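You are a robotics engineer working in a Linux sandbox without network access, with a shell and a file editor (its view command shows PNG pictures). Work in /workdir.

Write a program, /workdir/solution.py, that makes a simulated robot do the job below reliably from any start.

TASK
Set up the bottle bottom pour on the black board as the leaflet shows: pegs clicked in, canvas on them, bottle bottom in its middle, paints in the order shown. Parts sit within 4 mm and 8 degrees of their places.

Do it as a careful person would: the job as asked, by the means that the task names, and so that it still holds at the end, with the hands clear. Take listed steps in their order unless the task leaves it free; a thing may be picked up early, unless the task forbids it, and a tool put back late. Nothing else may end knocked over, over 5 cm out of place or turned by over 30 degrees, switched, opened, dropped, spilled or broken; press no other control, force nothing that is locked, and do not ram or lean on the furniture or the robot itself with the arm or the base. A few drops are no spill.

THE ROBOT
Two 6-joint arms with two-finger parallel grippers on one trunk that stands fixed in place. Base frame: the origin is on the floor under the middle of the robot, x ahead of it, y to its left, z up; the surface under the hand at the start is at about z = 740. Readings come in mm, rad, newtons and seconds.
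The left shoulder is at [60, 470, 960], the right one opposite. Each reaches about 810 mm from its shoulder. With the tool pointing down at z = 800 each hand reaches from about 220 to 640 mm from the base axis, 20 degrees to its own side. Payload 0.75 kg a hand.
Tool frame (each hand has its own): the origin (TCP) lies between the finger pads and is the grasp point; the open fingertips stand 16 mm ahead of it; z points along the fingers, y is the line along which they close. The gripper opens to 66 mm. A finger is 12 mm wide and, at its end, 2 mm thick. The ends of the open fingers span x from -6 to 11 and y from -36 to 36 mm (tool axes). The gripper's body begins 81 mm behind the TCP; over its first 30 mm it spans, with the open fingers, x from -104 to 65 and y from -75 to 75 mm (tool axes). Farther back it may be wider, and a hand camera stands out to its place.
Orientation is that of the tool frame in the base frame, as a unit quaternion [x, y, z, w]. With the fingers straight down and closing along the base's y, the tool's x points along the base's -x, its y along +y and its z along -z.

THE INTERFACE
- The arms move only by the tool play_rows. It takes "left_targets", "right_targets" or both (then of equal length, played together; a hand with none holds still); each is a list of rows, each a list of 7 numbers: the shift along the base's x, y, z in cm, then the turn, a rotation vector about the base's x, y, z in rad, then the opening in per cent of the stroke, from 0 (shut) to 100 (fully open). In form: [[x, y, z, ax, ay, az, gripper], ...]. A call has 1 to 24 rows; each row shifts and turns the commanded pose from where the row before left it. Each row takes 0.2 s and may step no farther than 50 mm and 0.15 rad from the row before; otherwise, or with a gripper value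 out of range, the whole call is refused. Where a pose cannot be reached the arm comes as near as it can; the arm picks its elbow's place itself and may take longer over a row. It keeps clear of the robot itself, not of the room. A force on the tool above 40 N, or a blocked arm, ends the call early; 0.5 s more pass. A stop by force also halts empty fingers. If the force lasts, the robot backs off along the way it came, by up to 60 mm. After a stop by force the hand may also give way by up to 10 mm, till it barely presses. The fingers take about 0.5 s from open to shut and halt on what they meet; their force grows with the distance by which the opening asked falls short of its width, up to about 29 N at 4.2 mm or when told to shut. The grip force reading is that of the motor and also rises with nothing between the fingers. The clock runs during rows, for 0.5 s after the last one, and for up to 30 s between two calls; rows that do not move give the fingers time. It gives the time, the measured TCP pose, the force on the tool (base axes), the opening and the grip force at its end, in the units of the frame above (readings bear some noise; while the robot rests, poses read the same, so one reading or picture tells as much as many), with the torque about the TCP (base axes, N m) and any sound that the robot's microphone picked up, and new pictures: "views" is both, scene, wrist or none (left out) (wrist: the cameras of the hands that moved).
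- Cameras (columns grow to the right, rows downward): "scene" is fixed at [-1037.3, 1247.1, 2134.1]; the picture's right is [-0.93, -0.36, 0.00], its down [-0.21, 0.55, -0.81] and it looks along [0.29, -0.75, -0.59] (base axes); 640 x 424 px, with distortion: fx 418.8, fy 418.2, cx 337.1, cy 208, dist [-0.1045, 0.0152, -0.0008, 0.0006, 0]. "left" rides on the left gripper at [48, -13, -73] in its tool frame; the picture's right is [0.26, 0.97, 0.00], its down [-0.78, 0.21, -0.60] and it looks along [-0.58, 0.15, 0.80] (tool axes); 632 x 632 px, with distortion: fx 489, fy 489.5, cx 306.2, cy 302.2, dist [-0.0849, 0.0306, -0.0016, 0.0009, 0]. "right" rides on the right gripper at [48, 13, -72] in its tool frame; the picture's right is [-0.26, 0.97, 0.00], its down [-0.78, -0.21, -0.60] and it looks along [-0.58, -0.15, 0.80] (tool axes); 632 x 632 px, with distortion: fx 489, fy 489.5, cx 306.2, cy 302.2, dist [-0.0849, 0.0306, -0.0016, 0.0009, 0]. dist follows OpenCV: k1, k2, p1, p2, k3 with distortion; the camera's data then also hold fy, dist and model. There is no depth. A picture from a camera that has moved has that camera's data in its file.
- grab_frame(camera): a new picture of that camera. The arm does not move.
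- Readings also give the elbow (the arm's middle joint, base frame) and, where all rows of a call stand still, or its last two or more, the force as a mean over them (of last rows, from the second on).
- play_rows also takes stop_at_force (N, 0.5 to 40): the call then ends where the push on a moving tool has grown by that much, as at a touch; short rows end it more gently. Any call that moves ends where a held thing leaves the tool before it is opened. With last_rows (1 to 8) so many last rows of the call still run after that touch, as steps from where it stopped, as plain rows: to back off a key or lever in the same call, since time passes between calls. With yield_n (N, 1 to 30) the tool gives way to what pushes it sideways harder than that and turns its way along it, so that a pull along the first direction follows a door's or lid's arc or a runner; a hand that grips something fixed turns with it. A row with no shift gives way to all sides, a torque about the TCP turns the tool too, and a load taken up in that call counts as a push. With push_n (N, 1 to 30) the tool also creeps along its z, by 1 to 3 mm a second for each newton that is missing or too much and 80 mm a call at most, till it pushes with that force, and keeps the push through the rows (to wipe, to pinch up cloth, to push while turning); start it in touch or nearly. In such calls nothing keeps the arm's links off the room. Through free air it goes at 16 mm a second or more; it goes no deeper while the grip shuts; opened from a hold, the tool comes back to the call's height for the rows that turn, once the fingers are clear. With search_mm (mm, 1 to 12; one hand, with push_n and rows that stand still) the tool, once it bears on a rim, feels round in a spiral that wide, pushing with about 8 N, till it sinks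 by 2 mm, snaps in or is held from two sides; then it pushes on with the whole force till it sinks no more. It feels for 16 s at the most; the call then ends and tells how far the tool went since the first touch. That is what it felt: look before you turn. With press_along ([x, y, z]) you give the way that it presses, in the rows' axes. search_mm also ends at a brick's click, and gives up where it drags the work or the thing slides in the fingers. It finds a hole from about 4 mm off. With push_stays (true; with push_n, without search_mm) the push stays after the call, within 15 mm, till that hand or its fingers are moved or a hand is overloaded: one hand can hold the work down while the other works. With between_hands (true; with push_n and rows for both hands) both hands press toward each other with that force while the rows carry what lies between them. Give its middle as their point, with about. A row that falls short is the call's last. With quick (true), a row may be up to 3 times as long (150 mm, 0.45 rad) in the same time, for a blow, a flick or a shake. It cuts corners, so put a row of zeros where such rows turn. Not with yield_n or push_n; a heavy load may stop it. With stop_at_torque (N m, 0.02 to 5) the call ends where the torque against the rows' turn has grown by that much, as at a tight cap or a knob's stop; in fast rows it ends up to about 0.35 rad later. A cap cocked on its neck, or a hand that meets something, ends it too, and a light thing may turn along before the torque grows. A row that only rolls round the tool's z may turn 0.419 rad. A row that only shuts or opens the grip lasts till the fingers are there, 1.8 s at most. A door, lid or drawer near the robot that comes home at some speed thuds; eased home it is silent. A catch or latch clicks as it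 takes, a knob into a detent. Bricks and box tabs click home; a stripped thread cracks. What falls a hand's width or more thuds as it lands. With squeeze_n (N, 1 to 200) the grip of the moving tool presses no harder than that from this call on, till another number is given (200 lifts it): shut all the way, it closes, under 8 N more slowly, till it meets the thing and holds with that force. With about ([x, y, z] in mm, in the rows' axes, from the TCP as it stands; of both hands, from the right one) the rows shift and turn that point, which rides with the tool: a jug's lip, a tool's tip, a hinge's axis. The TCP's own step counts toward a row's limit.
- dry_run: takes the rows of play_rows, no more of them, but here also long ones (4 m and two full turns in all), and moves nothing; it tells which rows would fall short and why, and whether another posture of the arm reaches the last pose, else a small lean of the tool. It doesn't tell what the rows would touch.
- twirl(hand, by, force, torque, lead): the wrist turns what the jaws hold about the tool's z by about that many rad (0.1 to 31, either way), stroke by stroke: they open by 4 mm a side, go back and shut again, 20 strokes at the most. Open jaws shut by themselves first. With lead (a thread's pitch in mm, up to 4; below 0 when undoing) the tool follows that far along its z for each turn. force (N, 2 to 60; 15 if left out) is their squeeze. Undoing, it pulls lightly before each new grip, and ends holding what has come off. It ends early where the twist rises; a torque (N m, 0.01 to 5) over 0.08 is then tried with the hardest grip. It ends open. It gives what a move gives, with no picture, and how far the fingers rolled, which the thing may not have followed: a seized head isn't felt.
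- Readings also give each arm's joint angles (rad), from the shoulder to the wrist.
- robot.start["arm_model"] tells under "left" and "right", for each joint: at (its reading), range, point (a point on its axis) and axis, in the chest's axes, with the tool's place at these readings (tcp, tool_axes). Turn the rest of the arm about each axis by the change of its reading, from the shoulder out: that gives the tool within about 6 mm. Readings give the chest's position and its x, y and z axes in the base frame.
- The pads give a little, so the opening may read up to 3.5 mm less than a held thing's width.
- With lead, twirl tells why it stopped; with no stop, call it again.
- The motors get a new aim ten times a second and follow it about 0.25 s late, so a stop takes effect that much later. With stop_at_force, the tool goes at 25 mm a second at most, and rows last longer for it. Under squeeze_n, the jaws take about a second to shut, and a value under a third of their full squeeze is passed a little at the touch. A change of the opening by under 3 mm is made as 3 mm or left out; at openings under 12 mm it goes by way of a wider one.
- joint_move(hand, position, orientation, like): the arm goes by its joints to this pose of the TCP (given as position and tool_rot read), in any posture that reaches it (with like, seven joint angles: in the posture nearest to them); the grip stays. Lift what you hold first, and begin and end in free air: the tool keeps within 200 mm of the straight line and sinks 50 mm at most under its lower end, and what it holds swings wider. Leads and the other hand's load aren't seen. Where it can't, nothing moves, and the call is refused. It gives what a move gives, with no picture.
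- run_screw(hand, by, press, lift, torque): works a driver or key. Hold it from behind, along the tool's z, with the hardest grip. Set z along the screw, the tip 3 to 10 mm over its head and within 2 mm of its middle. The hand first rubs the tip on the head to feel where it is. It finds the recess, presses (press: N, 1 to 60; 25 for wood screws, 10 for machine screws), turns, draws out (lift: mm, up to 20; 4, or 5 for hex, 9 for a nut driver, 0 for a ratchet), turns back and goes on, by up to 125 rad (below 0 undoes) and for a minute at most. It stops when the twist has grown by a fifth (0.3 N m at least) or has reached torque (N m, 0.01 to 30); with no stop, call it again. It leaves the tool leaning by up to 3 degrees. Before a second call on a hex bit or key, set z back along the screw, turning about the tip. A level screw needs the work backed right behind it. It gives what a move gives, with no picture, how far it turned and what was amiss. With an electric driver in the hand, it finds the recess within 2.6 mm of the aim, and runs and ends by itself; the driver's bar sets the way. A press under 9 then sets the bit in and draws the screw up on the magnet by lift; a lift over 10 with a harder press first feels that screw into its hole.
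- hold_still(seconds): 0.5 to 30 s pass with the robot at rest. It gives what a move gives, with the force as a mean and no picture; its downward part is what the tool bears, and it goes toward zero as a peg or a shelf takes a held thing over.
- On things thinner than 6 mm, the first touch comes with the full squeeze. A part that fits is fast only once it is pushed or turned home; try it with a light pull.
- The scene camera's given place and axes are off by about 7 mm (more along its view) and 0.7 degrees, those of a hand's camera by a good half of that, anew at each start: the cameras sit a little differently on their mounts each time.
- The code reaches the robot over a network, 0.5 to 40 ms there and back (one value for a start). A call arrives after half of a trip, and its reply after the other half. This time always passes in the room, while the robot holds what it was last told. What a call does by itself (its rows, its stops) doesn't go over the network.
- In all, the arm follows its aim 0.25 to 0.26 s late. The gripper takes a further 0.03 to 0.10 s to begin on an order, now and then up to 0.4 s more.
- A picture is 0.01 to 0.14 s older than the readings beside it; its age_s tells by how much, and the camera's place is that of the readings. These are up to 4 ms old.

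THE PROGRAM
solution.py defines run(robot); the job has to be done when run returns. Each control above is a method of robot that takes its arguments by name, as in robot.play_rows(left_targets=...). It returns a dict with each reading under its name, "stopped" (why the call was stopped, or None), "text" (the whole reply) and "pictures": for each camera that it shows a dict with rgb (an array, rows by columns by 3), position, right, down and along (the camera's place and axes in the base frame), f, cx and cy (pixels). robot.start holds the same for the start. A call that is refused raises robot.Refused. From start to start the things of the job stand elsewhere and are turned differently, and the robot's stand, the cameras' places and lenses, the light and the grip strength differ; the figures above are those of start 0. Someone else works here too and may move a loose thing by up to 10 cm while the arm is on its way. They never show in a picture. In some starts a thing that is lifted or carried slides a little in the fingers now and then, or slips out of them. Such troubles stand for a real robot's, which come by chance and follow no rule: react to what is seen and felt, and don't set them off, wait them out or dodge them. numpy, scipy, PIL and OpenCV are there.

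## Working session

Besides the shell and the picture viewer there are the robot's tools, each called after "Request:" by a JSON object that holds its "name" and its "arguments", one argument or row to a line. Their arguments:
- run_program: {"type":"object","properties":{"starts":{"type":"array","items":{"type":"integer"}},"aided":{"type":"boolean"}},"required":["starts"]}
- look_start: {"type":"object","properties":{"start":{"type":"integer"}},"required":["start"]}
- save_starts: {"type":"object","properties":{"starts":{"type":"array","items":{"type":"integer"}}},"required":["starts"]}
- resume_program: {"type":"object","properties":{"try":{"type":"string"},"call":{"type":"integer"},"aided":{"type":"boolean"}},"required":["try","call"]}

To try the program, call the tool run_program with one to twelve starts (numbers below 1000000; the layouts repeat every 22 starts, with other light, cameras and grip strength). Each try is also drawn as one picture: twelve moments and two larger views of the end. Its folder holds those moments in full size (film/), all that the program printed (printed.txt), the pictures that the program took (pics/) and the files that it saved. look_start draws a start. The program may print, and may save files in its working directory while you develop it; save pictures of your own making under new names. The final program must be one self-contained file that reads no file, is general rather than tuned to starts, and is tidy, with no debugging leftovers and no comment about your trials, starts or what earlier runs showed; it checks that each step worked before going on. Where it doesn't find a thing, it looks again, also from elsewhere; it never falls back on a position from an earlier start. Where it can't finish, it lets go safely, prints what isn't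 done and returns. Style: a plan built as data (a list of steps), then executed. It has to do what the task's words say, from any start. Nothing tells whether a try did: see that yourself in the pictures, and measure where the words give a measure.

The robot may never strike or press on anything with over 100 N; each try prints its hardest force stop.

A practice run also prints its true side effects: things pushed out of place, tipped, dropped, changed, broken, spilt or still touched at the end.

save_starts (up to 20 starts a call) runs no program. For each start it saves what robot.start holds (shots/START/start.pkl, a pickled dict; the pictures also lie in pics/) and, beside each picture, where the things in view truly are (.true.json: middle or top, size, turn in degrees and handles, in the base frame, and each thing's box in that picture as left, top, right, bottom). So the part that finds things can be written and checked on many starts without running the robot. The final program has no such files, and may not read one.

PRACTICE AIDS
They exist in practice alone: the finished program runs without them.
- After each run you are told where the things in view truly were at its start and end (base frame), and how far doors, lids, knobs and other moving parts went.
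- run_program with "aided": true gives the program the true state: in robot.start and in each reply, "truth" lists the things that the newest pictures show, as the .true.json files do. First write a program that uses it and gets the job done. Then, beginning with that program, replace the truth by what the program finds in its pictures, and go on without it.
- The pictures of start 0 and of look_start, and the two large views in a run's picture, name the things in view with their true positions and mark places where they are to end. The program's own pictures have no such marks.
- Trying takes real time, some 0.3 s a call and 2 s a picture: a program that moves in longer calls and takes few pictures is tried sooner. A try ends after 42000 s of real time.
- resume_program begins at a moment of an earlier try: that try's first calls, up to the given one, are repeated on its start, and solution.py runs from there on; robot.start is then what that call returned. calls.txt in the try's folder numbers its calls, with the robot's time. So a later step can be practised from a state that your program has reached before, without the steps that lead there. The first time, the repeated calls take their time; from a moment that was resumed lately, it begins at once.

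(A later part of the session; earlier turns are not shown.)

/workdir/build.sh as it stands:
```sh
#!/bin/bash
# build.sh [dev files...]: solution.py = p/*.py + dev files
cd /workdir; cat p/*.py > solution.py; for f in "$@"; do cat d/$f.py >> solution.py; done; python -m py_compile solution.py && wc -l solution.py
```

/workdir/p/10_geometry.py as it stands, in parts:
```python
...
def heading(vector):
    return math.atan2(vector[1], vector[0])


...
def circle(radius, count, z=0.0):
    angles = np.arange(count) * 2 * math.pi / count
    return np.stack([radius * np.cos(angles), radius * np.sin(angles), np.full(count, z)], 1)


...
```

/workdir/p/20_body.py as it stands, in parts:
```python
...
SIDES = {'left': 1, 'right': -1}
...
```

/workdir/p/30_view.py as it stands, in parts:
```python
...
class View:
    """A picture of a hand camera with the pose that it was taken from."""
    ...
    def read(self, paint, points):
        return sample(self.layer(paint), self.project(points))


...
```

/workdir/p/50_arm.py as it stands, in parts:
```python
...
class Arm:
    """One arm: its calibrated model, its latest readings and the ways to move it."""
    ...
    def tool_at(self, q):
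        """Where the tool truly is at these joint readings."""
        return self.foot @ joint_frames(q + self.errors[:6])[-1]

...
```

```bash
cd /workdir; cat > lib.py <<'E'
import glob,pickle,sys,json,os,time
for _f in sorted(glob.glob('/workdir/p/*.py')): exec(compile(open(_f).read(),_f,'exec'))
np.set_printoptions(precision=2, suppress=True, linewidth=200)
def runs(n): return sorted(glob.glob(f'/workdir/runs/{n}'))
def load(run):
    run=run if run.startswith('/') else '/workdir/runs/'+run
    L=pickle.load(open(run+'/log.pkl','rb')); L['dir']=run; return L
def fake_arm(hand,errors):
    a=Arm.__new__(Arm); a.hand=hand; a.errors=errors; a.load=np.zeros((0,4)); a.opening=66.; return a
def view_of(L,v,final=True):
    a=fake_arm(v['hand'],L['errors'][v['hand']] if final else v['errors'])
    f=f"{L['dir']}/pics/{v['call']:03d}_{v['hand']}.png"
    w=View(dict(v['meta'],rgb=cv2.imread(f)[...,::-1]),a.tool_at(v['q']),a.mount,v['gap']); w.hand=v['hand']; w.file=f; return w
def views_of(L,tag,hand=None): return [view_of(L,v) for v in L['views'] if v['tag']==tag and hand in (None,v['hand'])]
def tile(ims,cols,scale=1,out='v/a.png'):
    ims=[cv2.resize(np.ascontiguousarray(i),None,fx=scale,fy=scale,interpolation=cv2.INTER_AREA if scale<1 else cv2.INTER_CUBIC) if scale!=1 else i for i in ims]
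    h=max(i.shape[0] for i in ims); w=max(i.shape[1] for i in ims); o=np.zeros((-(-len(ims)//cols)*h,cols*w,3),np.uint8)
    for k,i in enumerate(ims):
        i=np.nan_to_num(i).clip(0,255).astype(np.uint8); i=i if i.ndim==3 else np.dstack([i]*3)
        o[k//cols*h:k//cols*h+i.shape[0],k%cols*w:k%cols*w+i.shape[1]]=i
    cv2.imwrite('/workdir/'+out,o[...,::-1])
def dots(im,px,col=(0,255,0),r=1):
    for u in px:
        if np.isfinite(u).all() and abs(u).max()<5000: cv2.circle(im,tuple(np.round(u*8).astype(int)),r*4,col,-1,cv2.LINE_AA,3)
    return im
E
ls runs/010_start0/pics | head -8; python - <<'E'
from lib import *
L=load('010_start0'); print([v['call'] for v in L['views']][:5])
old=pickle.load(open('runs/006_start0/cal.pkl','rb'))
for h in SIDES:
    e=L['errors'][h]; x=old[h][0]
    print(h,'off',e[:6]*100,'foot',e[6:9],e[9:12]*100,'mount',e[12:15],e[15:]*100); print('  old',x[:6],x[15:18],x[12:15],x[6:9],x[9:12])
print(L['board'][:3,3],np.degrees(heading(L['board'][:,0])))
for h,q0,q,aim,q1 in L['lags'][:45]: print(h[0],(q-q0),'err',((q1-q)*1e3).round(0),'q4 %.2f'%q[4])
print(L['log'][3][2]['text'][:600])
E
```

```text
000_left.json
000_left.png
000_right.json
000_right.png
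000_scene.json
000_scene.png
009_left.json
009_left.png
[8, 10, 14, 17, 20]
left off [ 0.02  0.62  0.07  1.04 -2.62 -1.45] foot [-1.28  1.57  0.42] [-0.05 -0.4   0.01] mount [ 0.27 -1.7  -1.07] [-0.41 -0.32 -0.01]
  old [-0.56  0.11  1.03  1.15 -2.55 -1.38] [ 0.08  0.91 -1.13] [-0.29 -0.46 -0.06] [ 0.38 -1.83 -1.47] [-0.41 -0.31 -0.02]
right off [-0.51  0.68 -0.08  4.48 -2.93  1.8 ] foot [ 1.29 -1.57  0.06] [ 0.3  -0.42 -0.35] mount [ 4.35  0.79 -9.42] [-0.64  0.27  0.03]
  old [-1.47  0.57  0.01  4.43 -2.97  1.85] [-4.07 -2.01  1.63] [ 0.23 -0.33 -0.16] [ 4.18  0.76 -9.07] [-0.55  0.46  0.05]
[438.42 -44.02 761.  ] -90.6267509398216
l [ 0.25 -0.33  0.42 -0.   -0.16  0.25] err [-0.  8. -5. -2.  2.  1.] q4 1.57
l [ 0.25 -0.34  0.42  0.   -0.16  0.25] err [-3.  7. -4.  2.  4. -2.] q4 1.41
l [ 0.26 -0.34  0.42 -0.   -0.16  0.26] err [-3.  4. -0. -0. -0. -1.] q4 1.25
l [ 0.26 -0.34  0.42  0.   -0.16  0.26] err [-4.  1. -1. -1.  2. -5.] q4 1.09
r [-0.29 -0.34  0.35  0.   -0.32 -0.29] err [ 3.  5. -6.  0.  8.  0.] q4 1.09
l [-0.35  0.31 -0.35 -0.3  -0.16 -0.94] err [ 2. -6.  2.  2.  3.  5.] q4 0.94
l [-0.35  0.31 -0.35 -0.3  -0.16 -0.95] err [ 3. -4.  5. -1.  0.  9.] q4 0.78
l [ 0.    0.42 -0.5  -0.01  0.25 -0.28] err [-7. -2.  8. -4. -3.  9.] q4 1.02
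l [ 0.05  0.    0.04  0.09 -0.02  1.62] err [-1.  4.  8.  1. -5. -1.] q4 1.01
l [ 0.05 -0.    0.03  0.09 -0.01  1.62] err [-0.  4.  2.  4. -1. -1.] q4 0.99
l [ 0.05 -0.    0.04  0.09 -0.01  1.62] err [-0.  3.  5.  1. -3.  1.] q4 0.98
l [-0.22 -0.16  0.2   0.23  0.13 -1.19] err [ 1.  8. -2.  3.  5.  2.] q4 1.11
l [-0.22 -0.17  0.2   0.22  0.13 -1.19] err [ 3.  6. -2. -3.  2. 10.] q4 1.24
l [-0.27  0.04  0.23  0.83 -0.08  0.42] err [ 3. -1. -0. -7. -1.  0.] q4 1.16
l [-0.27  0.04  0.23  0.84 -0.08  0.42] err [ 2. -0.  0. -4. -4. -6.] q4 1.08
l [-0.03  0.27 -0.53 -0.22  0.2   0.38] err [ 1. -2. 10.  0. -4. -8.] q4 1.27
l [-0.03  0.28 -0.54 -0.22  0.2   0.39] err [ 1.  3.  0. -6. -1. -4.] q4 1.47
l [ 0.09 -0.11  0.15 -0.21 -0.28 -1.57] err [-2.  9. -1. -7.  3.  8.] q4 1.19
l [ 0.09 -0.12  0.15 -0.2  -0.28 -1.57] err [-1.  4.  6. -8. -3.  6.] q4 0.92
l [ 0.09 -0.11  0.15 -0.2  -0.27 -1.57] err [-3.  8.  1. -1.  4. -0.] q4 0.64
l [ 0.03 -0.24  0.43 -0.98 -0.72  0.05] err [ 2.  8.  2.  5. -0. -5.] q4 -0.08
l [ 0.02 -0.25  0.43 -0.99 -0.72  0.06] err [-1.  9.  1. -2. -1.  1.] q4 -0.80
l [ 0.44  0.12 -0.14 -0.26  0.94  1.01] err [ -2.  -3.   0.   8.  -3. -10.] q4 0.14
l [ 0.44  0.12 -0.14 -0.27  0.94  1.02] err [-4. -3. -1.  4. -9. -4.] q4 1.08
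l [-0.06  0.21 -0.54  0.32  0.32  0.07] err [ 2. -0.  4.  2. -1. -2.] q4 1.39
l [-0.07  0.21 -0.55  0.32  0.32  0.07] err [ 2.  3.  1.  4.  1. -2.] q4 1.72
l [-0.07  0.21 -0.54  0.32  0.32  0.08] err [  1.  18. -40.  -5.  10. -14.] q4 2.04
l [-0.25 -0.02  0.15 -0.25 -0.88 -0.19] err [ 1. -7. 13.  3.  1.  2.] q4 1.17
l [-0.25 -0.02  0.14 -0.25 -0.88 -0.19] err [  3.   0.  -8.  23.  10. -24.] q4 0.29
l [-0.26 -0.02  0.16 -0.27 -0.89 -0.17] err [ 1. 11.  3.  3. -0. -8.] q4 -0.59
l [-0.25 -0.03  0.15 -0.25 -0.88 -0.18] err [  2.   8.  -5. -11.   1.   7.] q4 -1.47
l [ 0.31 -0.1   0.18  0.9   0.02  0.99] err [-2.  9. -3. -8. -0. -5.] q4 -1.46
l [ 0.31 -0.1   0.18  0.9   0.02  1.  ] err [-2.  8.  1. -5.  2.  0.] q4 -1.44
l [ 0.31 -0.1   0.18  0.9   0.01  0.99] err [-1. 10. -1.  3.  0. -1.] q4 -1.42
l [ 0.31 -0.1   0.18  0.89  0.02  0.99] err [-1.  4.  1.  5.  2. -3.] q4 -1.41
l [-0.28 -0.24  0.22 -0.39  0.61 -0.09] err [1. 6. 1. 6. 1. 0.] q4 -0.80
l [-0.28 -0.25  0.22 -0.4   0.61 -0.09] err [ 4.  7.  0. 11. -3. -8.] q4 -0.19
l [ 0.44 -0.26  0.07 -0.5   0.66 -1.28] err [-6.  6.  0. -3.  7. -0.] q4 0.46
l [ 0.45 -0.27  0.07 -0.5   0.65 -1.28] err [-1. -1.  3. -3. -3.  7.] q4 1.12
r [ 0.22  0.19  0.14  0.93 -0.11 -0.04] err [-1. -5. -1. -8. -1. -0.] q4 0.99
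r [ 0.23  0.2   0.14  0.93 -0.11 -0.04] err [-3. -6. -1. -8. -3.  4.] q4 0.87
r [ 0.19 -0.15  0.   -0.92  0.   -0.09] err [ 1.  0.  5. -4. -2.  8.] q4 0.87
r [ 0.19 -0.15 -0.   -0.92  0.   -0.09] err [-2. -1.  0. -0. -2.  6.] q4 0.87
r [ 0.2   0.15  0.   -0.92  0.   -0.09] err [-3. -6. -3. 13.  1. -8.] q4 0.87
r [ 0.2   0.16  0.   -0.94  0.   -0.08] err [-1. -4. -3.  5. -1.  1.] q4 0.87
time: 4.9
left_position: [329.9, 468.7, 1010.0]
left_tool_rot: [-0.001, 0.989, -0.001, 0.149]
left_force: [9.4, -1.1, 4.2]
left_wrist_torque: [0.05, 0.39, 0.02]
left_finger_gap: 66.1
left_grip_force: 0.0
left_joint angles: [0.003, -0.475, 0.0, 2.224, 0.0, 1.094, 0.005]
left_elbow: [-24.0, 469.9, 1254.2]
right_position: [359.1, -381.2, 1015.2]
right_tool_rot: [-0.001, 1.0, -0.002, -0.003]
right_force: [0.3, 0.4, 0.4]
right_wrist_torque: [-0.06, 0.03, 0.02]
right_finger_gap: 66.1
right_grip_force: 0.1
right_joint angles: [0.29, -0.136, 0.0, 1.876, -0.002, 1.41, 0.288]
right_elbow: [77.0, -465.1,
```

```bash
cd /workdir; sed -i "s/v\['call'\]:03d/v['call']+1:03d/" lib.py; python - <<'E'
from lib import *
L=load('010_start0')
V=views_of(L,'survey')+views_of(L,'leaflet'); ims=[]
for v in V:
    im=v.rgb.copy(); cs,_=cv2.findContours(v.fingers.astype(np.uint8),0,1); cv2.drawContours(im,cs,-1,(255,0,255),1); ims.append(im)
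tile(ims,4,0.6)
E
```

```text
[ WARN:0@0.305] global loadsave.cpp:275 findDecoder imread_('/workdir/runs/010_start0/pics/098_left.png'): can't open/read file: check file path/integrity
Traceback (most recent call last):
  File "<stdin>", line 3, in <module>
  File "/workdir/lib.py", line 14, in views_of
    def views_of(L,tag,hand=None): return [view_of(L,v) for v in L['views'] if v['tag']==tag and hand in (None,v['hand'])]
                                           ~~~~~~~^^^^^
  File "/workdir/lib.py", line 13, in view_of
    w=View(dict(v['meta'],rgb=cv2.imread(f)[...,::-1]),a.tool_at(v['q']),a.mount,v['gap']); w.hand=v['hand']; w.file=f; return w
                              ~~~~~~~~~~~~~^^^^^^^^^^
TypeError: 'NoneType' object is not subscriptable
```

View /workdir/v/a.png

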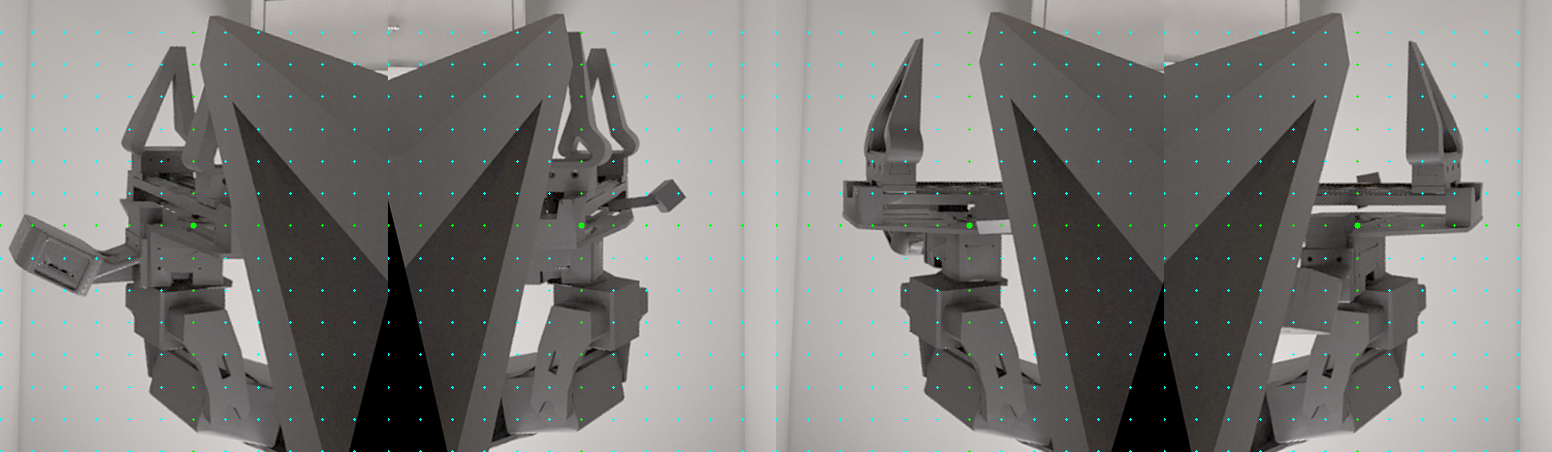

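```bash
cd /workdir; ls runs/010_start0/pics | grep png | tr '\n' ' '; python - <<'E'
from lib import *
L=load('010_start0'); print([v['call'] for v in L['views']]); print(L['views'][0]['meta'].keys())
E
head -14 runs/010_start0/calls.txt | cut -c1-200
```

```text
000_left.png 000_right.png 000_scene.png 009_left.png 012_left.png 017_left.png 020_left.png 024_left.png 027_left.png 032_left.png 036_left.png 040_left.png 044_left.png 051_left.png 057_left.png 060_left.png 067_right.png 073_right.png 077_right.png 081_right.png 084_right.png 088_right.png 093_right.png 096_right.png 100_right.png 103_right.png 108_right.png 112_right.png 118_left.png 121_left.png 123_left.png 127_left.png 130_left.png 133_left.png 138_left.png 140_left.png 145_right.png 148_right.png 150_right.png 153_right.png 157_right.png 160_right.png 164_right.png 168_right.png [8, 10, 14, 17, 20, 23, 27, 30, 33, 37, 42, 47, 50, 55, 60, 63, 66, 69, 72, 76, 79, 82, 85, 89, 92, 97, 100, 102, 105, 108, 111, 115, 117, 121, 124, 126, 129, 132, 135, 139, 142]
dict_keys(['position', 'right', 'down', 'along', 'f', 'cx', 'cy', 'fy', 'dist', 'model', 'age_s'])
1 1.3 s joint_move
2 2.5 s joint_move
3 3.7 s joint_move
4 4.9 s joint_move
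5 6.0 s joint_move
6 7.5 s joint_move
7 8.9 s joint_move
8 8.9 s grab_frame
9 13.3 s joint_move
10 13.4 s grab_frame
11 15.6 s joint_move
12 17.5 s joint_move
13 19.4 s joint_move
14 19.5 s grab_frame
```

```bash
cd /workdir; python - <<'E'
import re
s=open('lib.py').read()
s=s.replace("L['dir']=run; return L","L['dir']=run\n    F=sorted((f for f in glob.glob(run+'/pics/*.png') if not os.path.basename(f).startswith('000_')),key=lambda f:int(os.path.basename(f).split('_')[0]))\n    for v,f in zip(L['views'],F): v['file']=f\n    return L")
s=re.sub(r"    f=f\"\{L.*\n","    f=v['file']\n",s)
open('lib.py','w').write(s)
E
python - <<'E'
from lib import *
L=load('010_start0')
V=views_of(L,'survey')+views_of(L,'leaflet'); ims=[]
for v in V:
    im=v.rgb.copy(); cs,_=cv2.findContours(v.fingers.astype(np.uint8),0,1); cv2.drawContours(im,cs,-1,(255,0,255),1); ims.append(im)
tile(ims,4,0.6)
E
```

```text
(no output)
```

View /workdir/v/a.png

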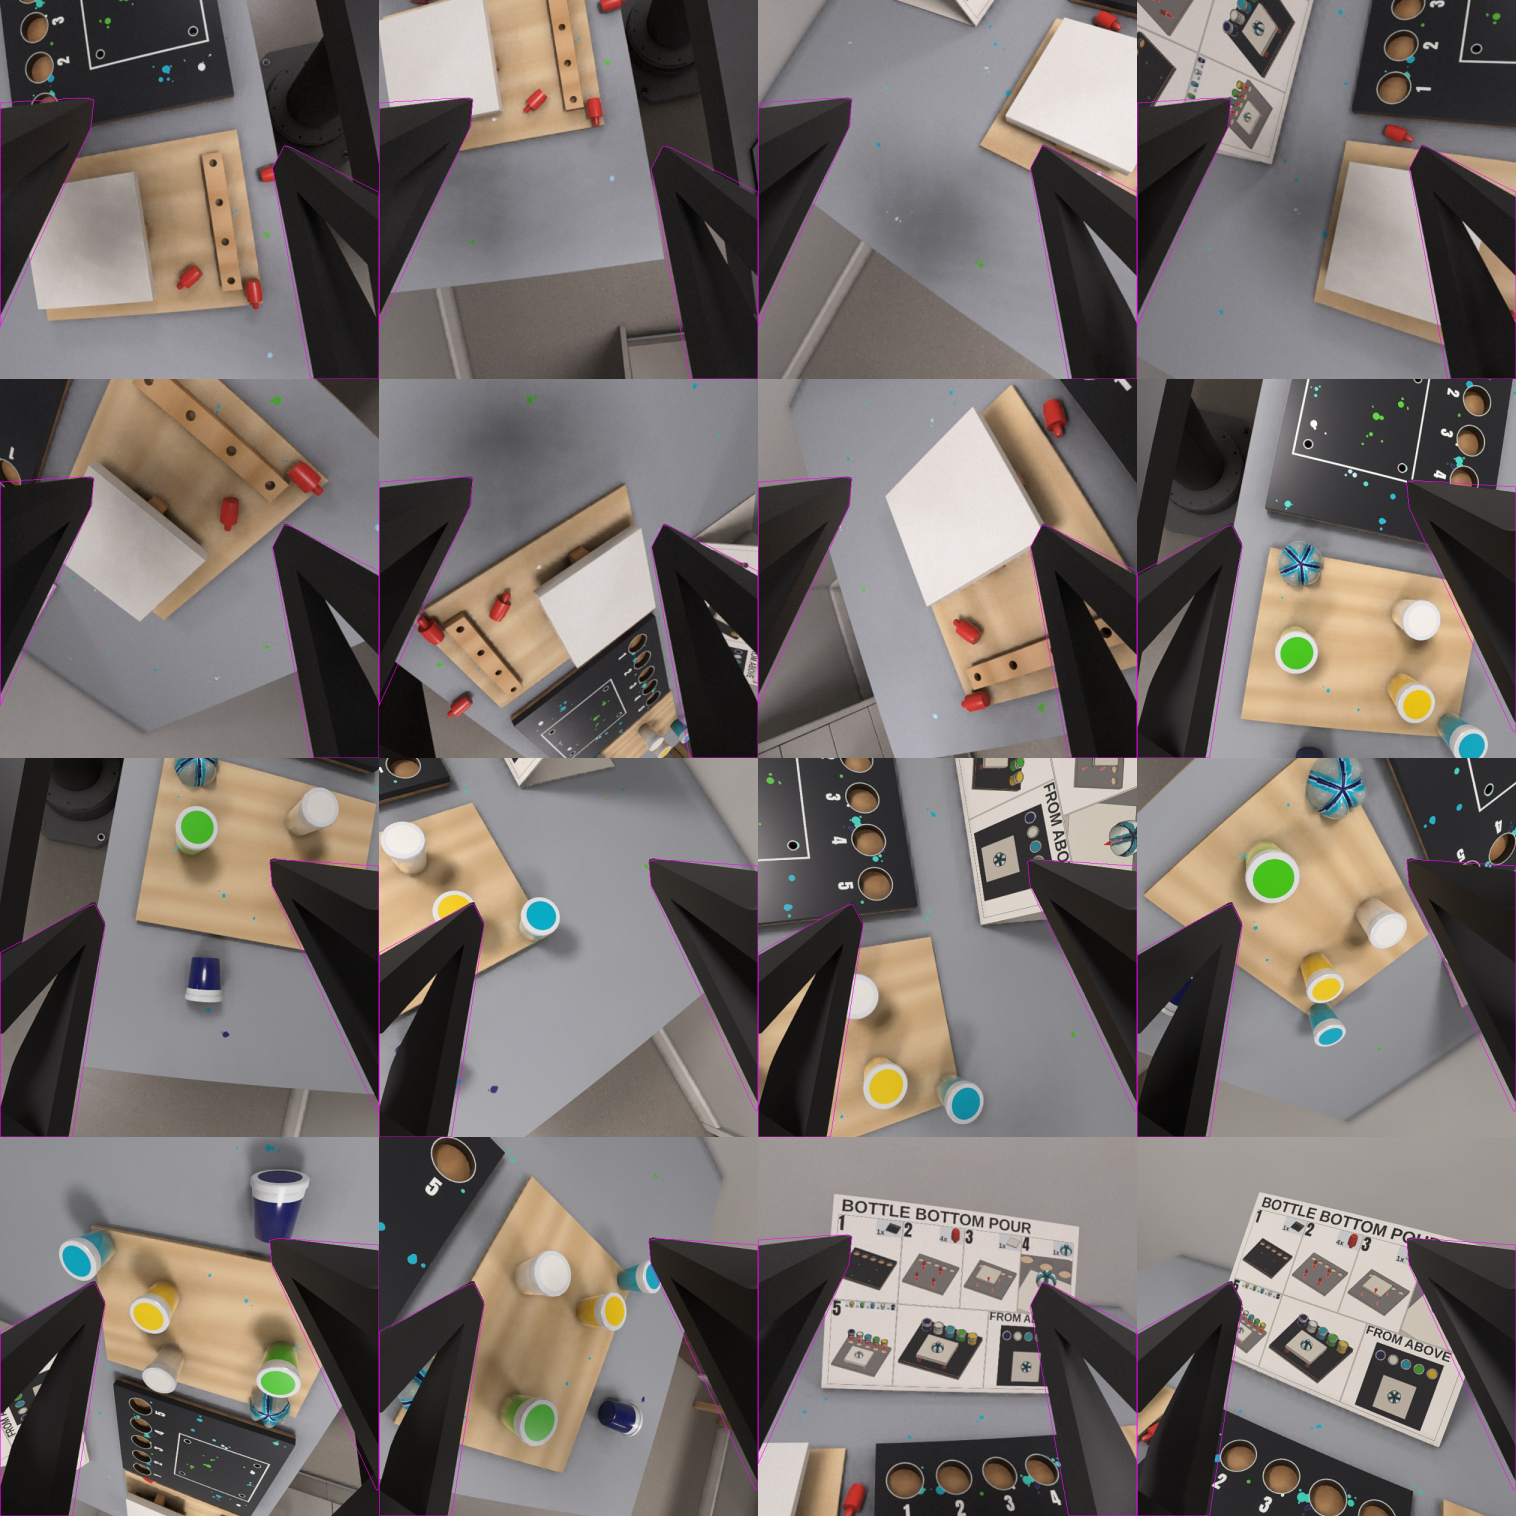

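Request:
{"name": "run_program", "arguments": {
  "starts": [23,24,25,26,27,28,29,30,31,32,33],
  "aided": true
}}

```text
start 23: the program ran to its end; ended at 170 s after 145 calls; force stops 0; side effects: none; picture: runs/011_start23/film.png
truly, at the start (base frame, mm): black pouring board middle [540.0, 10.0, 750.0], turned -88.0 degrees; small blank canvas middle [610.0, 299.0, 787.0], turned -92.0 degrees; small bottle bottom middle [414.0, -303.0, 759.0], turned 0.0 degrees; navy paint pot middle [585.0, -251.0, 775.0], turned -138.0 degrees; white paint pot middle [489.0, -281.0, 775.0], turned 163.0 degrees; turquoise paint pot middle [713.0, -391.0, 775.0], turned -143.0 degrees; green paint pot middle [698.0, -331.0, 775.0], turned 4.0 degrees; yellow paint pot middle [489.0, -362.0, 775.0], turned -89.0 degrees; red peg middle [386.0, 304.0, 749.0], turned 173.0 degrees; red peg middle [494.0, 217.0, 758.0], turned -27.0 degrees; paint pot board middle [573.0, -345.0, 744.0], turned -92.0 degrees
truly, at the end (base frame, mm): black pouring board middle [540.0, 10.0, 750.0], turned -88.0 degrees; small blank canvas middle [610.0, 299.0, 787.0], turned -92.0 degrees; small bottle bottom middle [414.0, -303.0, 759.0], turned 0.0 degrees; navy paint pot middle [585.0, -251.0, 775.0], turned -138.0 degrees; white paint pot middle [489.0, -281.0, 775.0], turned 163.0 degrees; turquoise paint pot middle [713.0, -391.0, 775.0], turned -143.0 degrees; green paint pot middle [698.0, -331.0, 775.0], turned 4.0 degrees; yellow paint pot middle [489.0, -362.0, 775.0], turned -89.0 degrees; canvas board middle [560.0, 301.0, 759.0], turned -92.0 degrees; paint pot board middle [573.0, -345.0, 744.0], turned -92.0 degrees
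first (266, 0.9962546816479401, array([539.97,   1.87, 760.45]), -1.5071346872567322) 3.102863073348999
[184, 214, 207, 250, 206, 284, 288, 288, 282, 287, 252, 246] miss 2.79 1.0 0.821749210357666
[260, 287, 267, 266, 262, 273, 280, 274, 270, 272, 263, 257] miss 9.16 2.04 2.037017583847046
time 169.6 calls 145 {'joint_move': 1.36, 'grab_frame': 1.36}

start 24: the program ran to its end; ended at 165 s after 139 calls; force stops 0; side effects: none; picture: runs/011_start24/film.png
truly, at the start (base frame, mm): black pouring board middle [462.0, -64.0, 750.0], turned -88.0 degrees; small blank canvas middle [485.0, 267.0, 787.0], turned -85.0 degrees; small bottle bottom middle [303.0, -291.0, 762.0], turned -152.0 degrees; navy paint pot middle [339.0, -426.0, 775.0], turned 176.0 degrees; white paint pot middle [448.0, -300.0, 775.0], turned -90.0 degrees; turquoise paint pot middle [382.0, -260.0, 775.0], turned 4.0 degrees; green paint pot middle [521.0, -270.0, 775.0], turned -18.0 degrees; yellow paint pot middle [654.0, -454.0, 760.0], turned -68.0 degrees; red peg middle [526.0, 138.0, 749.0], turned -95.0 degrees; red peg middle [442.0, 367.0, 759.0], turned -58.0 degrees; red peg middle [354.0, 260.0, 759.0], turned 5.0 degrees; red peg middle [296.0, 250.0, 758.0], turned 21.0 degrees; canvas board middle [435.0, 262.0, 759.0], turned -85.0 degrees; paint pot board middle [448.0, -350.0, 744.0], turned -90.0 degrees
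truly, at the end (base frame, mm): black pouring board middle [462.0, -64.0, 750.0], turned -88.0 degrees; small blank canvas middle [485.0, 267.0, 787.0], turned -85.0 degrees; small bottle bottom middle [303.0, -291.0, 762.0], turned -152.0 degrees; navy paint pot middle [339.0, -426.0, 775.0], turned 176.0 degrees; white paint pot middle [448.0, -300.0, 775.0], turned -90.0 degrees; turquoise paint pot middle [382.0, -260.0, 775.0], turned 4.0 degrees; green paint pot middle [521.0, -270.0, 775.0], turned -18.0 degrees; yellow paint pot middle [654.0, -454.0, 760.0], turned -68.0 degrees; red peg middle [526.0, 138.0, 749.0], turned -95.0 degrees; red peg middle [442.0, 367.0, 759.0], turned -58.0 degrees; paint pot board middle [448.0, -350.0, 744.0], turned -90.0 degrees; canvas board middle [435.0, 262.0, 759.0], turned -85.0 degrees
first (260, 0.9961685823754789, array([450.16, -52.9 , 751.62]), -1.5727284559657329) 2.772956132888794
[256, 287, 287, 280, 277, 201, 262, 266, 287, 288, 281, 288] miss 1.65 0.93 0.6443450450897217
[231, 271, 163, 257, 276, 241, 268, 287, 266, 287, 254, 247] miss 4.66 1.3 1.5811131000518799
time 165.3 calls 139 {'joint_move': 1.43, 'grab_frame': 1.42}

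start 25: the program ran to its end; ended at 168 s after 143 calls; force stops 0; side effects: none; picture: runs/011_start25/film.png
truly, at the start (base frame, mm): black pouring board middle [453.0, -63.0, 750.0], turned -88.0 degrees; small blank canvas middle [517.0, 247.0, 787.0], turned -89.0 degrees; small bottle bottom middle [347.0, -362.0, 762.0], turned 101.0 degrees; navy paint pot middle [631.0, -346.0, 761.0], turned -62.0 degrees; white paint pot middle [521.0, -423.0, 775.0], turned -165.0 degrees; turquoise paint pot middle [313.0, -462.0, 775.0], turned -22.0 degrees; green paint pot middle [532.0, -306.0, 775.0], turned -75.0 degrees; yellow paint pot middle [399.0, -444.0, 775.0], turned 33.0 degrees; red peg middle [334.0, 379.0, 749.0], turned 61.0 degrees; red peg middle [401.0, 280.0, 758.0], turned 153.0 degrees; red peg middle [331.0, 101.0, 749.0], turned 56.0 degrees; red peg middle [379.0, 185.0, 758.0], turned 14.0 degrees; paint pot board middle [435.0, -380.0, 744.0], turned -85.0 degrees; canvas board middle [467.0, 246.0, 759.0], turned -89.0 degrees
truly, at the end (base frame, mm): black pouring board middle [453.0, -63.0, 750.0], turned -88.0 degrees; small blank canvas middle [517.0, 247.0, 787.0], turned -89.0 degrees; small bottle bottom middle [347.0, -362.0, 762.0], turned 101.0 degrees; navy paint pot middle [631.0, -346.0, 761.0], turned -62.0 degrees; white paint pot middle [521.0, -423.0, 775.0], turned -165.0 degrees; turquoise paint pot middle [313.0, -462.0, 775.0], turned -22.0 degrees; green paint pot middle [532.0, -306.0, 775.0], turned -75.0 degrees; yellow paint pot middle [399.0, -444.0, 775.0], turned 33.0 degrees; red peg middle [334.0, 379.0, 749.0], turned 61.0 degrees; red peg middle [331.0, 101.0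, 749.0], turned 56.0 degrees; red peg middle [379.0, 185.0, 758.0], turned 14.0 degrees; paint pot board middle [435.0, -380.0, 744.0], turned -85.0 degrees; canvas board middle [467.0, 246.0, 759.0], turned -89.0 degrees
first (256, 0.9961089494163424, array([451.94, -63.65, 753.24]), -1.5330752628802233) 3.20361328125
[209, 251, 268, 256, 254, 287, 241, 227, 258, 249, 282, 280] miss 0.87 0.58 0.5935540199279785
[258, 186, 282, 256, 241, 264, 281, 287, 260, 279, 287, 248] miss 1.78 0.6 1.359729528427124
time 167.9 calls 143 {'grab_frame': 1.46, 'joint_move': 1.38}

start 26: the program ran to its end; ended at 174 s after 145 calls; force stops 0; side effects: none; picture: runs/011_start26/film.png
truly, at the start (base frame, mm): black pouring board middle [454.0, -14.0, 750.0], turned -93.0 degrees; small blank canvas middle [487.0, 336.0, 787.0], turned -94.0 degrees; small bottle bottom middle [329.0, -284.0, 762.0], turned 135.0 degrees; navy paint pot middle [652.0, -422.0, 761.0], turned 111.0 degrees; white paint pot middle [478.0, -306.0, 775.0], turned 60.0 degrees; turquoise paint pot middle [261.0, -397.0, 760.0], turned -96.0 degrees; green paint pot middle [653.0, -325.0, 760.0], turned -115.0 degrees; yellow paint pot middle [456.0, -399.0, 775.0], turned -89.0 degrees; red peg middle [424.0, 236.0, 758.0], turned 50.0 degrees; red peg middle [363.0, 239.0, 758.0], turned 116.0 degrees; red peg middle [291.0, 255.0, 758.0], turned 89.0 degrees; red peg middle [375.0, 290.0, 758.0], turned 13.0 degrees; paint pot board middle [456.0, -349.0, 744.0], turned -89.0 degrees; canvas board middle [437.0, 339.0, 759.0], turned -94.0 degrees
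truly, at the end (base frame, mm): black pouring board middle [454.0, -14.0, 750.0], turned -93.0 degrees; small blank canvas middle [487.0, 336.0, 787.0], turned -94.0 degrees; small bottle bottom middle [329.0, -284.0, 762.0], turned 135.0 degrees; navy paint pot middle [652.0, -422.0, 761.0], turned 111.0 degrees; white paint pot middle [478.0, -306.0, 775.0], turned 60.0 degrees; turquoise paint pot middle [261.0, -397.0, 760.0], turned -96.0 degrees; green paint pot middle [653.0, -325.0, 760.0], turned -115.0 degrees; yellow paint pot middle [456.0, -399.0, 775.0], turned -89.0 degrees; canvas board middle [437.0, 339.0, 759.0], turned -94.0 degrees; paint pot board middle [456.0, -349.0, 744.0], turned -89.0 degrees
first (265, 0.9962406015037594, array([465.48,  -8.51, 753.66]), -1.6435154866675625) 3.4850361347198486
[281, 265, 256, 256, 220, 287, 259, 258, 282, 287, 259, 261] miss 4.17 1.05 0.7998871803283691
[226, 216, 245, 213, 258, 166, 276, 279, 268, 263, 230, 288] miss 4.17 0.99 1.7360074520111084
time 174.1 calls 145 {'grab_frame': 1.38, 'joint_move': 1.36}

start 27: the program ran to its end; ended at 173 s after 142 calls; force stops 0; side effects: none; picture: runs/011_start27/film.png
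truly, at the start (base frame, mm): black pouring board middle [456.0, -67.0, 750.0], turned 2.0 degrees; small blank canvas middle [490.0, 245.0, 787.0], turned -90.0 degrees; small bottle bottom middle [332.0, -324.0, 762.0], turned -171.0 degrees; navy paint pot middle [493.0, -369.0, 775.0], turned -157.0 degrees; white paint pot middle [586.0, -456.0, 775.0], turned 172.0 degrees; turquoise paint pot middle [375.0, -435.0, 775.0], turned -9.0 degrees; green paint pot middle [586.0, -273.0, 775.0], turned -70.0 degrees; yellow paint pot middle [455.0, -447.0, 775.0], turned 25.0 degrees; red peg middle [369.0, 235.0, 759.0], turned -165.0 degrees; red peg middle [377.0, 159.0, 758.0], turned 21.0 degrees; red peg middle [416.0, 373.0, 749.0], turned 106.0 degrees; red peg middle [343.0, 344.0, 758.0], turned 27.0 degrees; canvas board middle [440.0, 245.0, 759.0], turned -90.0 degrees; paint pot board middle [448.0, -350.0, 744.0], turned -90.0 degrees
truly, at the end (base frame, mm): black pouring board middle [456.0, -67.0, 750.0], turned 2.0 degrees; small blank canvas middle [490.0, 245.0, 787.0], turned -90.0 degrees; small bottle bottom middle [332.0, -324.0, 762.0], turned -171.0 degrees; navy paint pot middle [493.0, -369.0, 775.0], turned -157.0 degrees; white paint pot middle [586.0, -456.0, 775.0], turned 172.0 degrees; turquoise paint pot middle [375.0, -435.0, 775.0], turned -9.0 degrees; green paint pot middle [586.0, -273.0, 775.0], turned -70.0 degrees; yellow paint pot middle [455.0, -447.0, 775.0], turned 25.0 degrees; red peg middle [377.0, 159.0, 758.0], turned 21.0 degrees; red peg middle [416.0, 373.0, 749.0], turned 106.0 degrees; red peg middle [343.0, 344.0, 758.0], turned 27.0 degrees; paint pot board middle [448.0, -350.0, 744.0], turned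 -90.0 degrees; canvas board middle [440.0, 245.0, 759.0], turned -90.0 degrees
first (276, 0.9963898916967509, array([445.18, -55.38, 743.32]), 0.03290411179071733) 3.1605265140533447
[258, 287, 287, 216, 261, 258, 263, 271, 216, 236, 264, 274] miss 2.67 1.33 0.7975835800170898
[287, 246, 216, 264, 254, 253, 224, 283, 223, 288, 278, 246] miss 2.67 1.04 1.9043588638305664
time 172.8 calls 142 {'grab_frame': 1.4, 'joint_move': 1.43}

start 28: the program ran to its end; ended at 167 s after 143 calls; force stops 0; side effects: none; picture: runs/011_start28/film.png
truly, at the start (base frame, mm): black pouring board middle [503.0, 40.0, 750.0], turned -85.0 degrees; small blank canvas middle [548.0, 350.0, 787.0], turned -90.0 degrees; small bottle bottom middle [531.0, -375.0, 759.0], turned 174.0 degrees; navy paint pot middle [644.0, -407.0, 761.0], turned -10.0 degrees; white paint pot middle [628.0, -273.0, 775.0], turned 121.0 degrees; turquoise paint pot middle [375.0, -281.0, 775.0], turned -70.0 degrees; green paint pot middle [496.0, -289.0, 775.0], turned 61.0 degrees; yellow paint pot middle [457.0, -414.0, 761.0], turned -143.0 degrees; red peg middle [374.0, 447.0, 758.0], turned -60.0 degrees; red peg middle [515.0, 472.0, 751.0], turned 14.0 degrees; red peg middle [418.0, 419.0, 759.0], turned 29.0 degrees; red peg middle [445.0, 232.0, 755.0], turned -130.0 degrees; paint pot board middle [498.0, -250.0, 744.0], turned -90.0 degrees; canvas board middle [498.0, 350.0, 759.0], turned -90.0 degrees
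truly, at the end (base frame, mm): black pouring board middle [503.0, 40.0, 750.0], turned -85.0 degrees; small blank canvas middle [548.0, 350.0, 787.0], turned -90.0 degrees; small bottle bottom middle [531.0, -375.0, 759.0], turned 174.0 degrees; navy paint pot middle [644.0, -407.0, 761.0], turned -10.0 degrees; white paint pot middle [628.0, -273.0, 775.0], turned 121.0 degrees; turquoise paint pot middle [375.0, -281.0, 775.0], turned -70.0 degrees; green paint pot middle [496.0, -289.0, 775.0], turned 61.0 degrees; yellow paint pot middle [457.0, -414.0, 761.0], turned -143.0 degrees; red peg middle [374.0, 447.0, 758.0], turned -60.0 degrees; red peg middle [515.0, 472.0, 751.0], turned 14.0 degrees; red peg middle [418.0, 419.0, 759.0], turned 29.0 degrees; canvas board middle [498.0, 350.0, 759.0], turned -90.0 degrees; paint pot board middle [498.0, -250.0, 744.0], turned -90.0 degrees
first (287, 0.9965277777777778, array([499.45,  44.66, 761.07]), -1.4701831873637732) 3.3610029220581055
[215, 259, 275, 287, 254, 285, 258, 287, 237, 287, 197, 287] miss 2.91 1.04 1.1030404567718506
[248, 203, 287, 220, 277, 274, 264, 244, 250, 250, 288, 276] miss 26.66 2.23 1.355595350265503
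time 167.4 calls 143 {'joint_move': 1.37, 'grab_frame': 1.4}

start 29: the program ran to its end; ended at 161 s after 142 calls; force stops 0; side effects: none; picture: runs/011_start29/film.png
truly, at the start (base frame, mm): black pouring board middle [474.0, 14.0, 750.0], turned -88.0 degrees; small blank canvas middle [556.0, 309.0, 787.0], turned -89.0 degrees; small bottle bottom middle [382.0, -285.0, 762.0], turned -3.0 degrees; navy paint pot middle [426.0, -460.0, 760.0], turned -168.0 degrees; white paint pot middle [492.0, -335.0, 775.0], turned -60.0 degrees; turquoise paint pot middle [596.0, -456.0, 760.0], turned -29.0 degrees; green paint pot middle [557.0, -264.0, 775.0], turned -4.0 degrees; yellow paint pot middle [691.0, -273.0, 760.0], turned -95.0 degrees; red peg middle [545.0, 427.0, 755.0], turned 124.0 degrees; red peg middle [442.0, 406.0, 758.0], turned -108.0 degrees; red peg middle [369.0, 243.0, 758.0], turned -14.0 degrees; red peg middle [447.0, 228.0, 758.0], turned 10.0 degrees; canvas board middle [507.0, 308.0, 759.0], turned -89.0 degrees; paint pot board middle [493.0, -299.0, 744.0], turned -89.0 degrees
truly, at the end (base frame, mm): black pouring board middle [474.0, 14.0, 750.0], turned -88.0 degrees; small blank canvas middle [556.0, 309.0, 787.0], turned -89.0 degrees; small bottle bottom middle [382.0, -285.0, 762.0], turned -3.0 degrees; navy paint pot middle [426.0, -460.0, 760.0], turned -168.0 degrees; white paint pot middle [492.0, -335.0, 775.0], turned -60.0 degrees; turquoise paint pot middle [596.0, -456.0, 760.0], turned -29.0 degrees; green paint pot middle [557.0, -264.0, 775.0], turned -4.0 degrees; yellow paint pot middle [691.0, -273.0, 760.0], turned -95.0 degrees; red peg middle [545.0, 427.0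, 755.0], turned 124.0 degrees; red peg middle [442.0, 406.0, 758.0], turned -108.0 degrees; red peg middle [369.0, 243.0, 758.0], turned -14.0 degrees; red peg middle [447.0, 228.0, 758.0], turned 10.0 degrees; paint pot board middle [493.0, -299.0, 744.0], turned -89.0 degrees; canvas board middle [507.0, 308.0, 759.0], turned -89.0 degrees
first (270, 0.996309963099631, array([468.28,  30.47, 762.07]), -1.594681260927886) 4.1829986572265625
[269, 202, 257, 288, 228, 273, 285, 271, 258, 287, 283, 275] miss 6.42 2.09 1.5565569400787354
[252, 259, 258, 274, 195, 252, 261, 287, 269, 238, 288, 261] miss 6.42 1.56 1.3259267807006836
time 160.5 calls 142 {'joint_move': 1.32, 'grab_frame': 1.37}

start 30: the program ran to its end; ended at 180 s after 147 calls; force stops 0; side effects: none; picture: runs/011_start30/film.png
truly, at the start (base frame, mm): black pouring board middle [498.0, 50.0, 750.0], turned -90.0 degrees; small blank canvas middle [539.0, 379.0, 787.0], turned -86.0 degrees; small bottle bottom middle [336.0, -211.0, 759.0], turned -93.0 degrees; navy paint pot middle [651.0, -402.0, 760.0], turned -20.0 degrees; white paint pot middle [499.0, -164.0, 775.0], turned -37.0 degrees; turquoise paint pot middle [579.0, -339.0, 775.0], turned -87.0 degrees; green paint pot middle [606.0, -198.0, 775.0], turned 138.0 degrees; yellow paint pot middle [499.0, -259.0, 775.0], turned -169.0 degrees; red peg middle [411.0, 365.0, 758.0], turned 68.0 degrees; red peg middle [418.0, 318.0, 758.0], turned 28.0 degrees; red peg middle [353.0, 239.0, 757.0], turned -97.0 degrees; red peg middle [579.0, 258.0, 750.0], turned -78.0 degrees; paint pot board middle [500.0, -257.0, 744.0], turned -86.0 degrees; canvas board middle [489.0, 376.0, 759.0], turned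 -86.0 degrees
truly, at the end (base frame, mm): black pouring board middle [498.0, 50.0, 750.0], turned -90.0 degrees; small blank canvas middle [539.0, 379.0, 787.0], turned -86.0 degrees; small bottle bottom middle [336.0, -211.0, 759.0], turned -93.0 degrees; navy paint pot middle [651.0, -402.0, 760.0], turned -20.0 degrees; white paint pot middle [499.0, -164.0, 775.0], turned -37.0 degrees; turquoise paint pot middle [579.0, -339.0, 775.0], turned -87.0 degrees; green paint pot middle [606.0, -198.0, 775.0], turned 138.0 degrees; yellow paint pot middle [499.0, -259.0, 775.0], turned -169.0 degrees; red peg middle [411.0, 365.0, 758.0], turned 68.0 degrees; red peg middle [579.0, 258.0, 750.0], turned -78.0 degrees; canvas board middle [489.0, 376.0, 759.0], turned -86.0 degrees; paint pot board middle [500.0, -257.0, 744.0], turned -86.0 degrees
first (287, 0.9965277777777778, array([504.08,  39.81, 772.7 ]), -1.5231977515621105) 4.681313753128052
[247, 287, 244, 234, 256, 230, 258, 242, 287, 284, 258, 287] miss 16.03 2.76 2.9413695335388184
[259, 260, 189, 287, 241, 274, 276, 288, 288, 280, 260, 279] miss 16.03 2.49 2.018494129180908
time 180.0 calls 147 {'grab_frame': 1.37, 'joint_move': 1.39}

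start 31: the program ran to its end; ended at 172 s after 145 calls; force stops 0; side effects: none; picture: runs/011_start31/film.png
truly, at the start (base frame, mm): black pouring board middle [450.0, -2.0, 750.0], turned -89.0 degrees; small blank canvas middle [554.0, 347.0, 787.0], turned -88.0 degrees; small bottle bottom middle [281.0, -208.0, 758.0], turned -61.0 degrees; navy paint pot middle [652.0, -354.0, 760.0], turned -97.0 degrees; white paint pot middle [459.0, -465.0, 760.0], turned -2.0 degrees; turquoise paint pot middle [327.0, -328.0, 775.0], turned 76.0 degrees; green paint pot middle [367.0, -215.0, 775.0], turned 35.0 degrees; yellow paint pot middle [503.0, -327.0, 775.0], turned 112.0 degrees; red peg middle [577.0, 191.0, 749.0], turned 58.0 degrees; red peg middle [338.0, 262.0, 757.0], turned -142.0 degrees; red peg middle [365.0, 375.0, 758.0], turned -23.0 degrees; paint pot board middle [448.0, -300.0, 744.0], turned -90.0 degrees; canvas board middle [504.0, 345.0, 759.0], turned -88.0 degrees
truly, at the end (base frame, mm): black pouring board middle [450.0, -2.0, 750.0], turned -89.0 degrees; small blank canvas middle [554.0, 347.0, 787.0], turned -88.0 degrees; small bottle bottom middle [281.0, -208.0, 758.0], turned -61.0 degrees; navy paint pot middle [652.0, -354.0, 760.0], turned -97.0 degrees; white paint pot middle [459.0, -465.0, 760.0], turned -2.0 degrees; turquoise paint pot middle [327.0, -328.0, 775.0], turned 76.0 degrees; green paint pot middle [367.0, -215.0, 775.0], turned 35.0 degrees; yellow paint pot middle [503.0, -327.0, 775.0], turned 112.0 degrees; red peg middle [577.0, 191.0, 749.0], turned 58.0 degrees; paint pot board middle [448.0, -300.0, 744.0], turned -90.0 degrees; canvas board middle [504.0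, 345.0, 759.0], turned -88.0 degrees
first (252, 0.980544747081712, array([454.93,  -5.48, 768.78]), -1.5723885748346487) 3.2621846199035645
[255, 285, 267, 260, 256, 246, 239, 255, 287, 284, 256, 282] miss 2.44 1.12 0.8906359672546387
[238, 272, 261, 274, 257, 229, 251, 287, 287, 282, 288, 283] miss 9.98 1.46 1.1754260063171387
time 171.8 calls 145 {'joint_move': 1.33, 'grab_frame': 1.41}

start 32: the program ran to its end; ended at 166 s after 146 calls; force stops 0; side effects: none; picture: runs/011_start32/film.png
truly, at the start (base frame, mm): black pouring board middle [446.0, -7.0, 750.0], turned -94.0 degrees; small blank canvas middle [492.0, 309.0, 787.0], turned -93.0 degrees; small bottle bottom middle [380.0, -228.0, 762.0], turned 147.0 degrees; navy paint pot middle [456.0, -395.0, 775.0], turned 0.0 degrees; white paint pot middle [477.0, -224.0, 775.0], turned 170.0 degrees; turquoise paint pot middle [539.0, -454.0, 760.0], turned 24.0 degrees; green paint pot middle [581.0, -249.0, 775.0], turned -64.0 degrees; yellow paint pot middle [373.0, -341.0, 775.0], turned -100.0 degrees; red peg middle [296.0, 303.0, 758.0], turned -28.0 degrees; red peg middle [261.0, 378.0, 749.0], turned 176.0 degrees; red peg middle [363.0, 208.0, 758.0], turned -40.0 degrees; red peg middle [506.0, 411.0, 758.0], turned -90.0 degrees; paint pot board middle [448.0, -298.0, 744.0], turned -88.0 degrees; canvas board middle [442.0, 312.0, 759.0], turned -93.0 degrees
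truly, at the end (base frame, mm): black pouring board middle [446.0, -7.0, 750.0], turned -94.0 degrees; small blank canvas middle [492.0, 309.0, 787.0], turned -93.0 degrees; small bottle bottom middle [380.0, -228.0, 762.0], turned 147.0 degrees; navy paint pot middle [456.0, -395.0, 775.0], turned 0.0 degrees; white paint pot middle [477.0, -224.0, 775.0], turned 170.0 degrees; turquoise paint pot middle [539.0, -454.0, 760.0], turned 24.0 degrees; green paint pot middle [581.0, -249.0, 775.0], turned -64.0 degrees; yellow paint pot middle [373.0, -341.0, 775.0], turned -100.0 degrees; red peg middle [261.0, 378.0, 749.0], turned 176.0 degrees; red peg middle [363.0, 208.0, 758.0], turned -40.0 degrees; red peg middle [506.0, 411.0, 758.0], turned -90.0 degrees; canvas board middle [442.0, 312.0, 759.0], turned -93.0 degrees; paint pot board middle [448.0, -298.0, 744.0], turned -88.0 degrees
first (247, 0.9919678714859438, array([424.66, -19.01, 775.5 ]), -1.6100861531847543) 5.382684946060181
[214, 287, 279, 266, 272, 287, 227, 253, 288, 251, 241, 202] miss 13.07 2.93 1.6281309127807617
[217, 269, 238, 276, 287, 232, 249, 236, 265, 272, 276, 287] miss 14.81 2.65 1.2748985290527344
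time 166.3 calls 146 {'grab_frame': 1.38, 'joint_move': 1.33}

start 33: the program ran to its end; ended at 175 s after 146 calls; force stops 0; side effects: none; picture: runs/011_start33/film.png
truly, at the start (base frame, mm): black pouring board middle [421.0, 64.0, 750.0], turned -91.0 degrees; small blank canvas middle [498.0, 355.0, 787.0], turned -87.0 degrees; small bottle bottom middle [318.0, -167.0, 762.0], turned 127.0 degrees; navy paint pot middle [434.0, -396.0, 761.0], turned -70.0 degrees; white paint pot middle [571.0, -288.0, 775.0], turned 163.0 degrees; turquoise paint pot middle [319.0, -308.0, 775.0], turned -61.0 degrees; green paint pot middle [491.0, -301.0, 775.0], turned 25.0 degrees; yellow paint pot middle [466.0, -216.0, 775.0], turned 151.0 degrees; red peg middle [360.0, 444.0, 758.0], turned -86.0 degrees; red peg middle [281.0, 345.0, 749.0], turned 176.0 degrees; red peg middle [374.0, 295.0, 758.0], turned -2.0 degrees; red peg middle [307.0, 491.0, 749.0], turned 125.0 degrees; canvas board middle [448.0, 353.0, 759.0], turned -87.0 degrees; paint pot board middle [459.0, -230.0, 744.0], turned -85.0 degrees
truly, at the end (base frame, mm): black pouring board middle [421.0, 64.0, 750.0], turned -91.0 degrees; small blank canvas middle [498.0, 355.0, 787.0], turned -87.0 degrees; small bottle bottom middle [318.0, -167.0, 762.0], turned 127.0 degrees; navy paint pot middle [434.0, -396.0, 761.0], turned -70.0 degrees; white paint pot middle [571.0, -288.0, 775.0], turned 163.0 degrees; turquoise paint pot middle [319.0, -308.0, 775.0], turned -61.0 degrees; green paint pot middle [491.0, -301.0, 775.0], turned 25.0 degrees; yellow paint pot middle [466.0, -216.0, 775.0], turned 151.0 degrees; red peg middle [360.0, 444.0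, 758.0], turned -86.0 degrees; red peg middle [281.0, 345.0, 749.0], turned 176.0 degrees; red peg middle [307.0, 491.0, 749.0], turned 125.0 degrees; canvas board middle [448.0, 353.0, 759.0], turned -87.0 degrees; paint pot board middle [459.0, -230.0, 744.0], turned -85.0 degrees
first (217, 0.9954128440366973, array([409.93,  55.45, 760.59]), -1.5622690580563419) 3.206836700439453
[205, 195, 244, 287, 258, 288, 222, 247, 252, 260, 287, 288] miss 6.73 3.93 1.193843126296997
[287, 287, 260, 248, 182, 258, 288, 280, 256, 221, 282, 286] miss 13.32 4.49 2.986630439758301
time 175.1 calls 146 {'joint_move': 1.42, 'grab_frame': 1.45}
```

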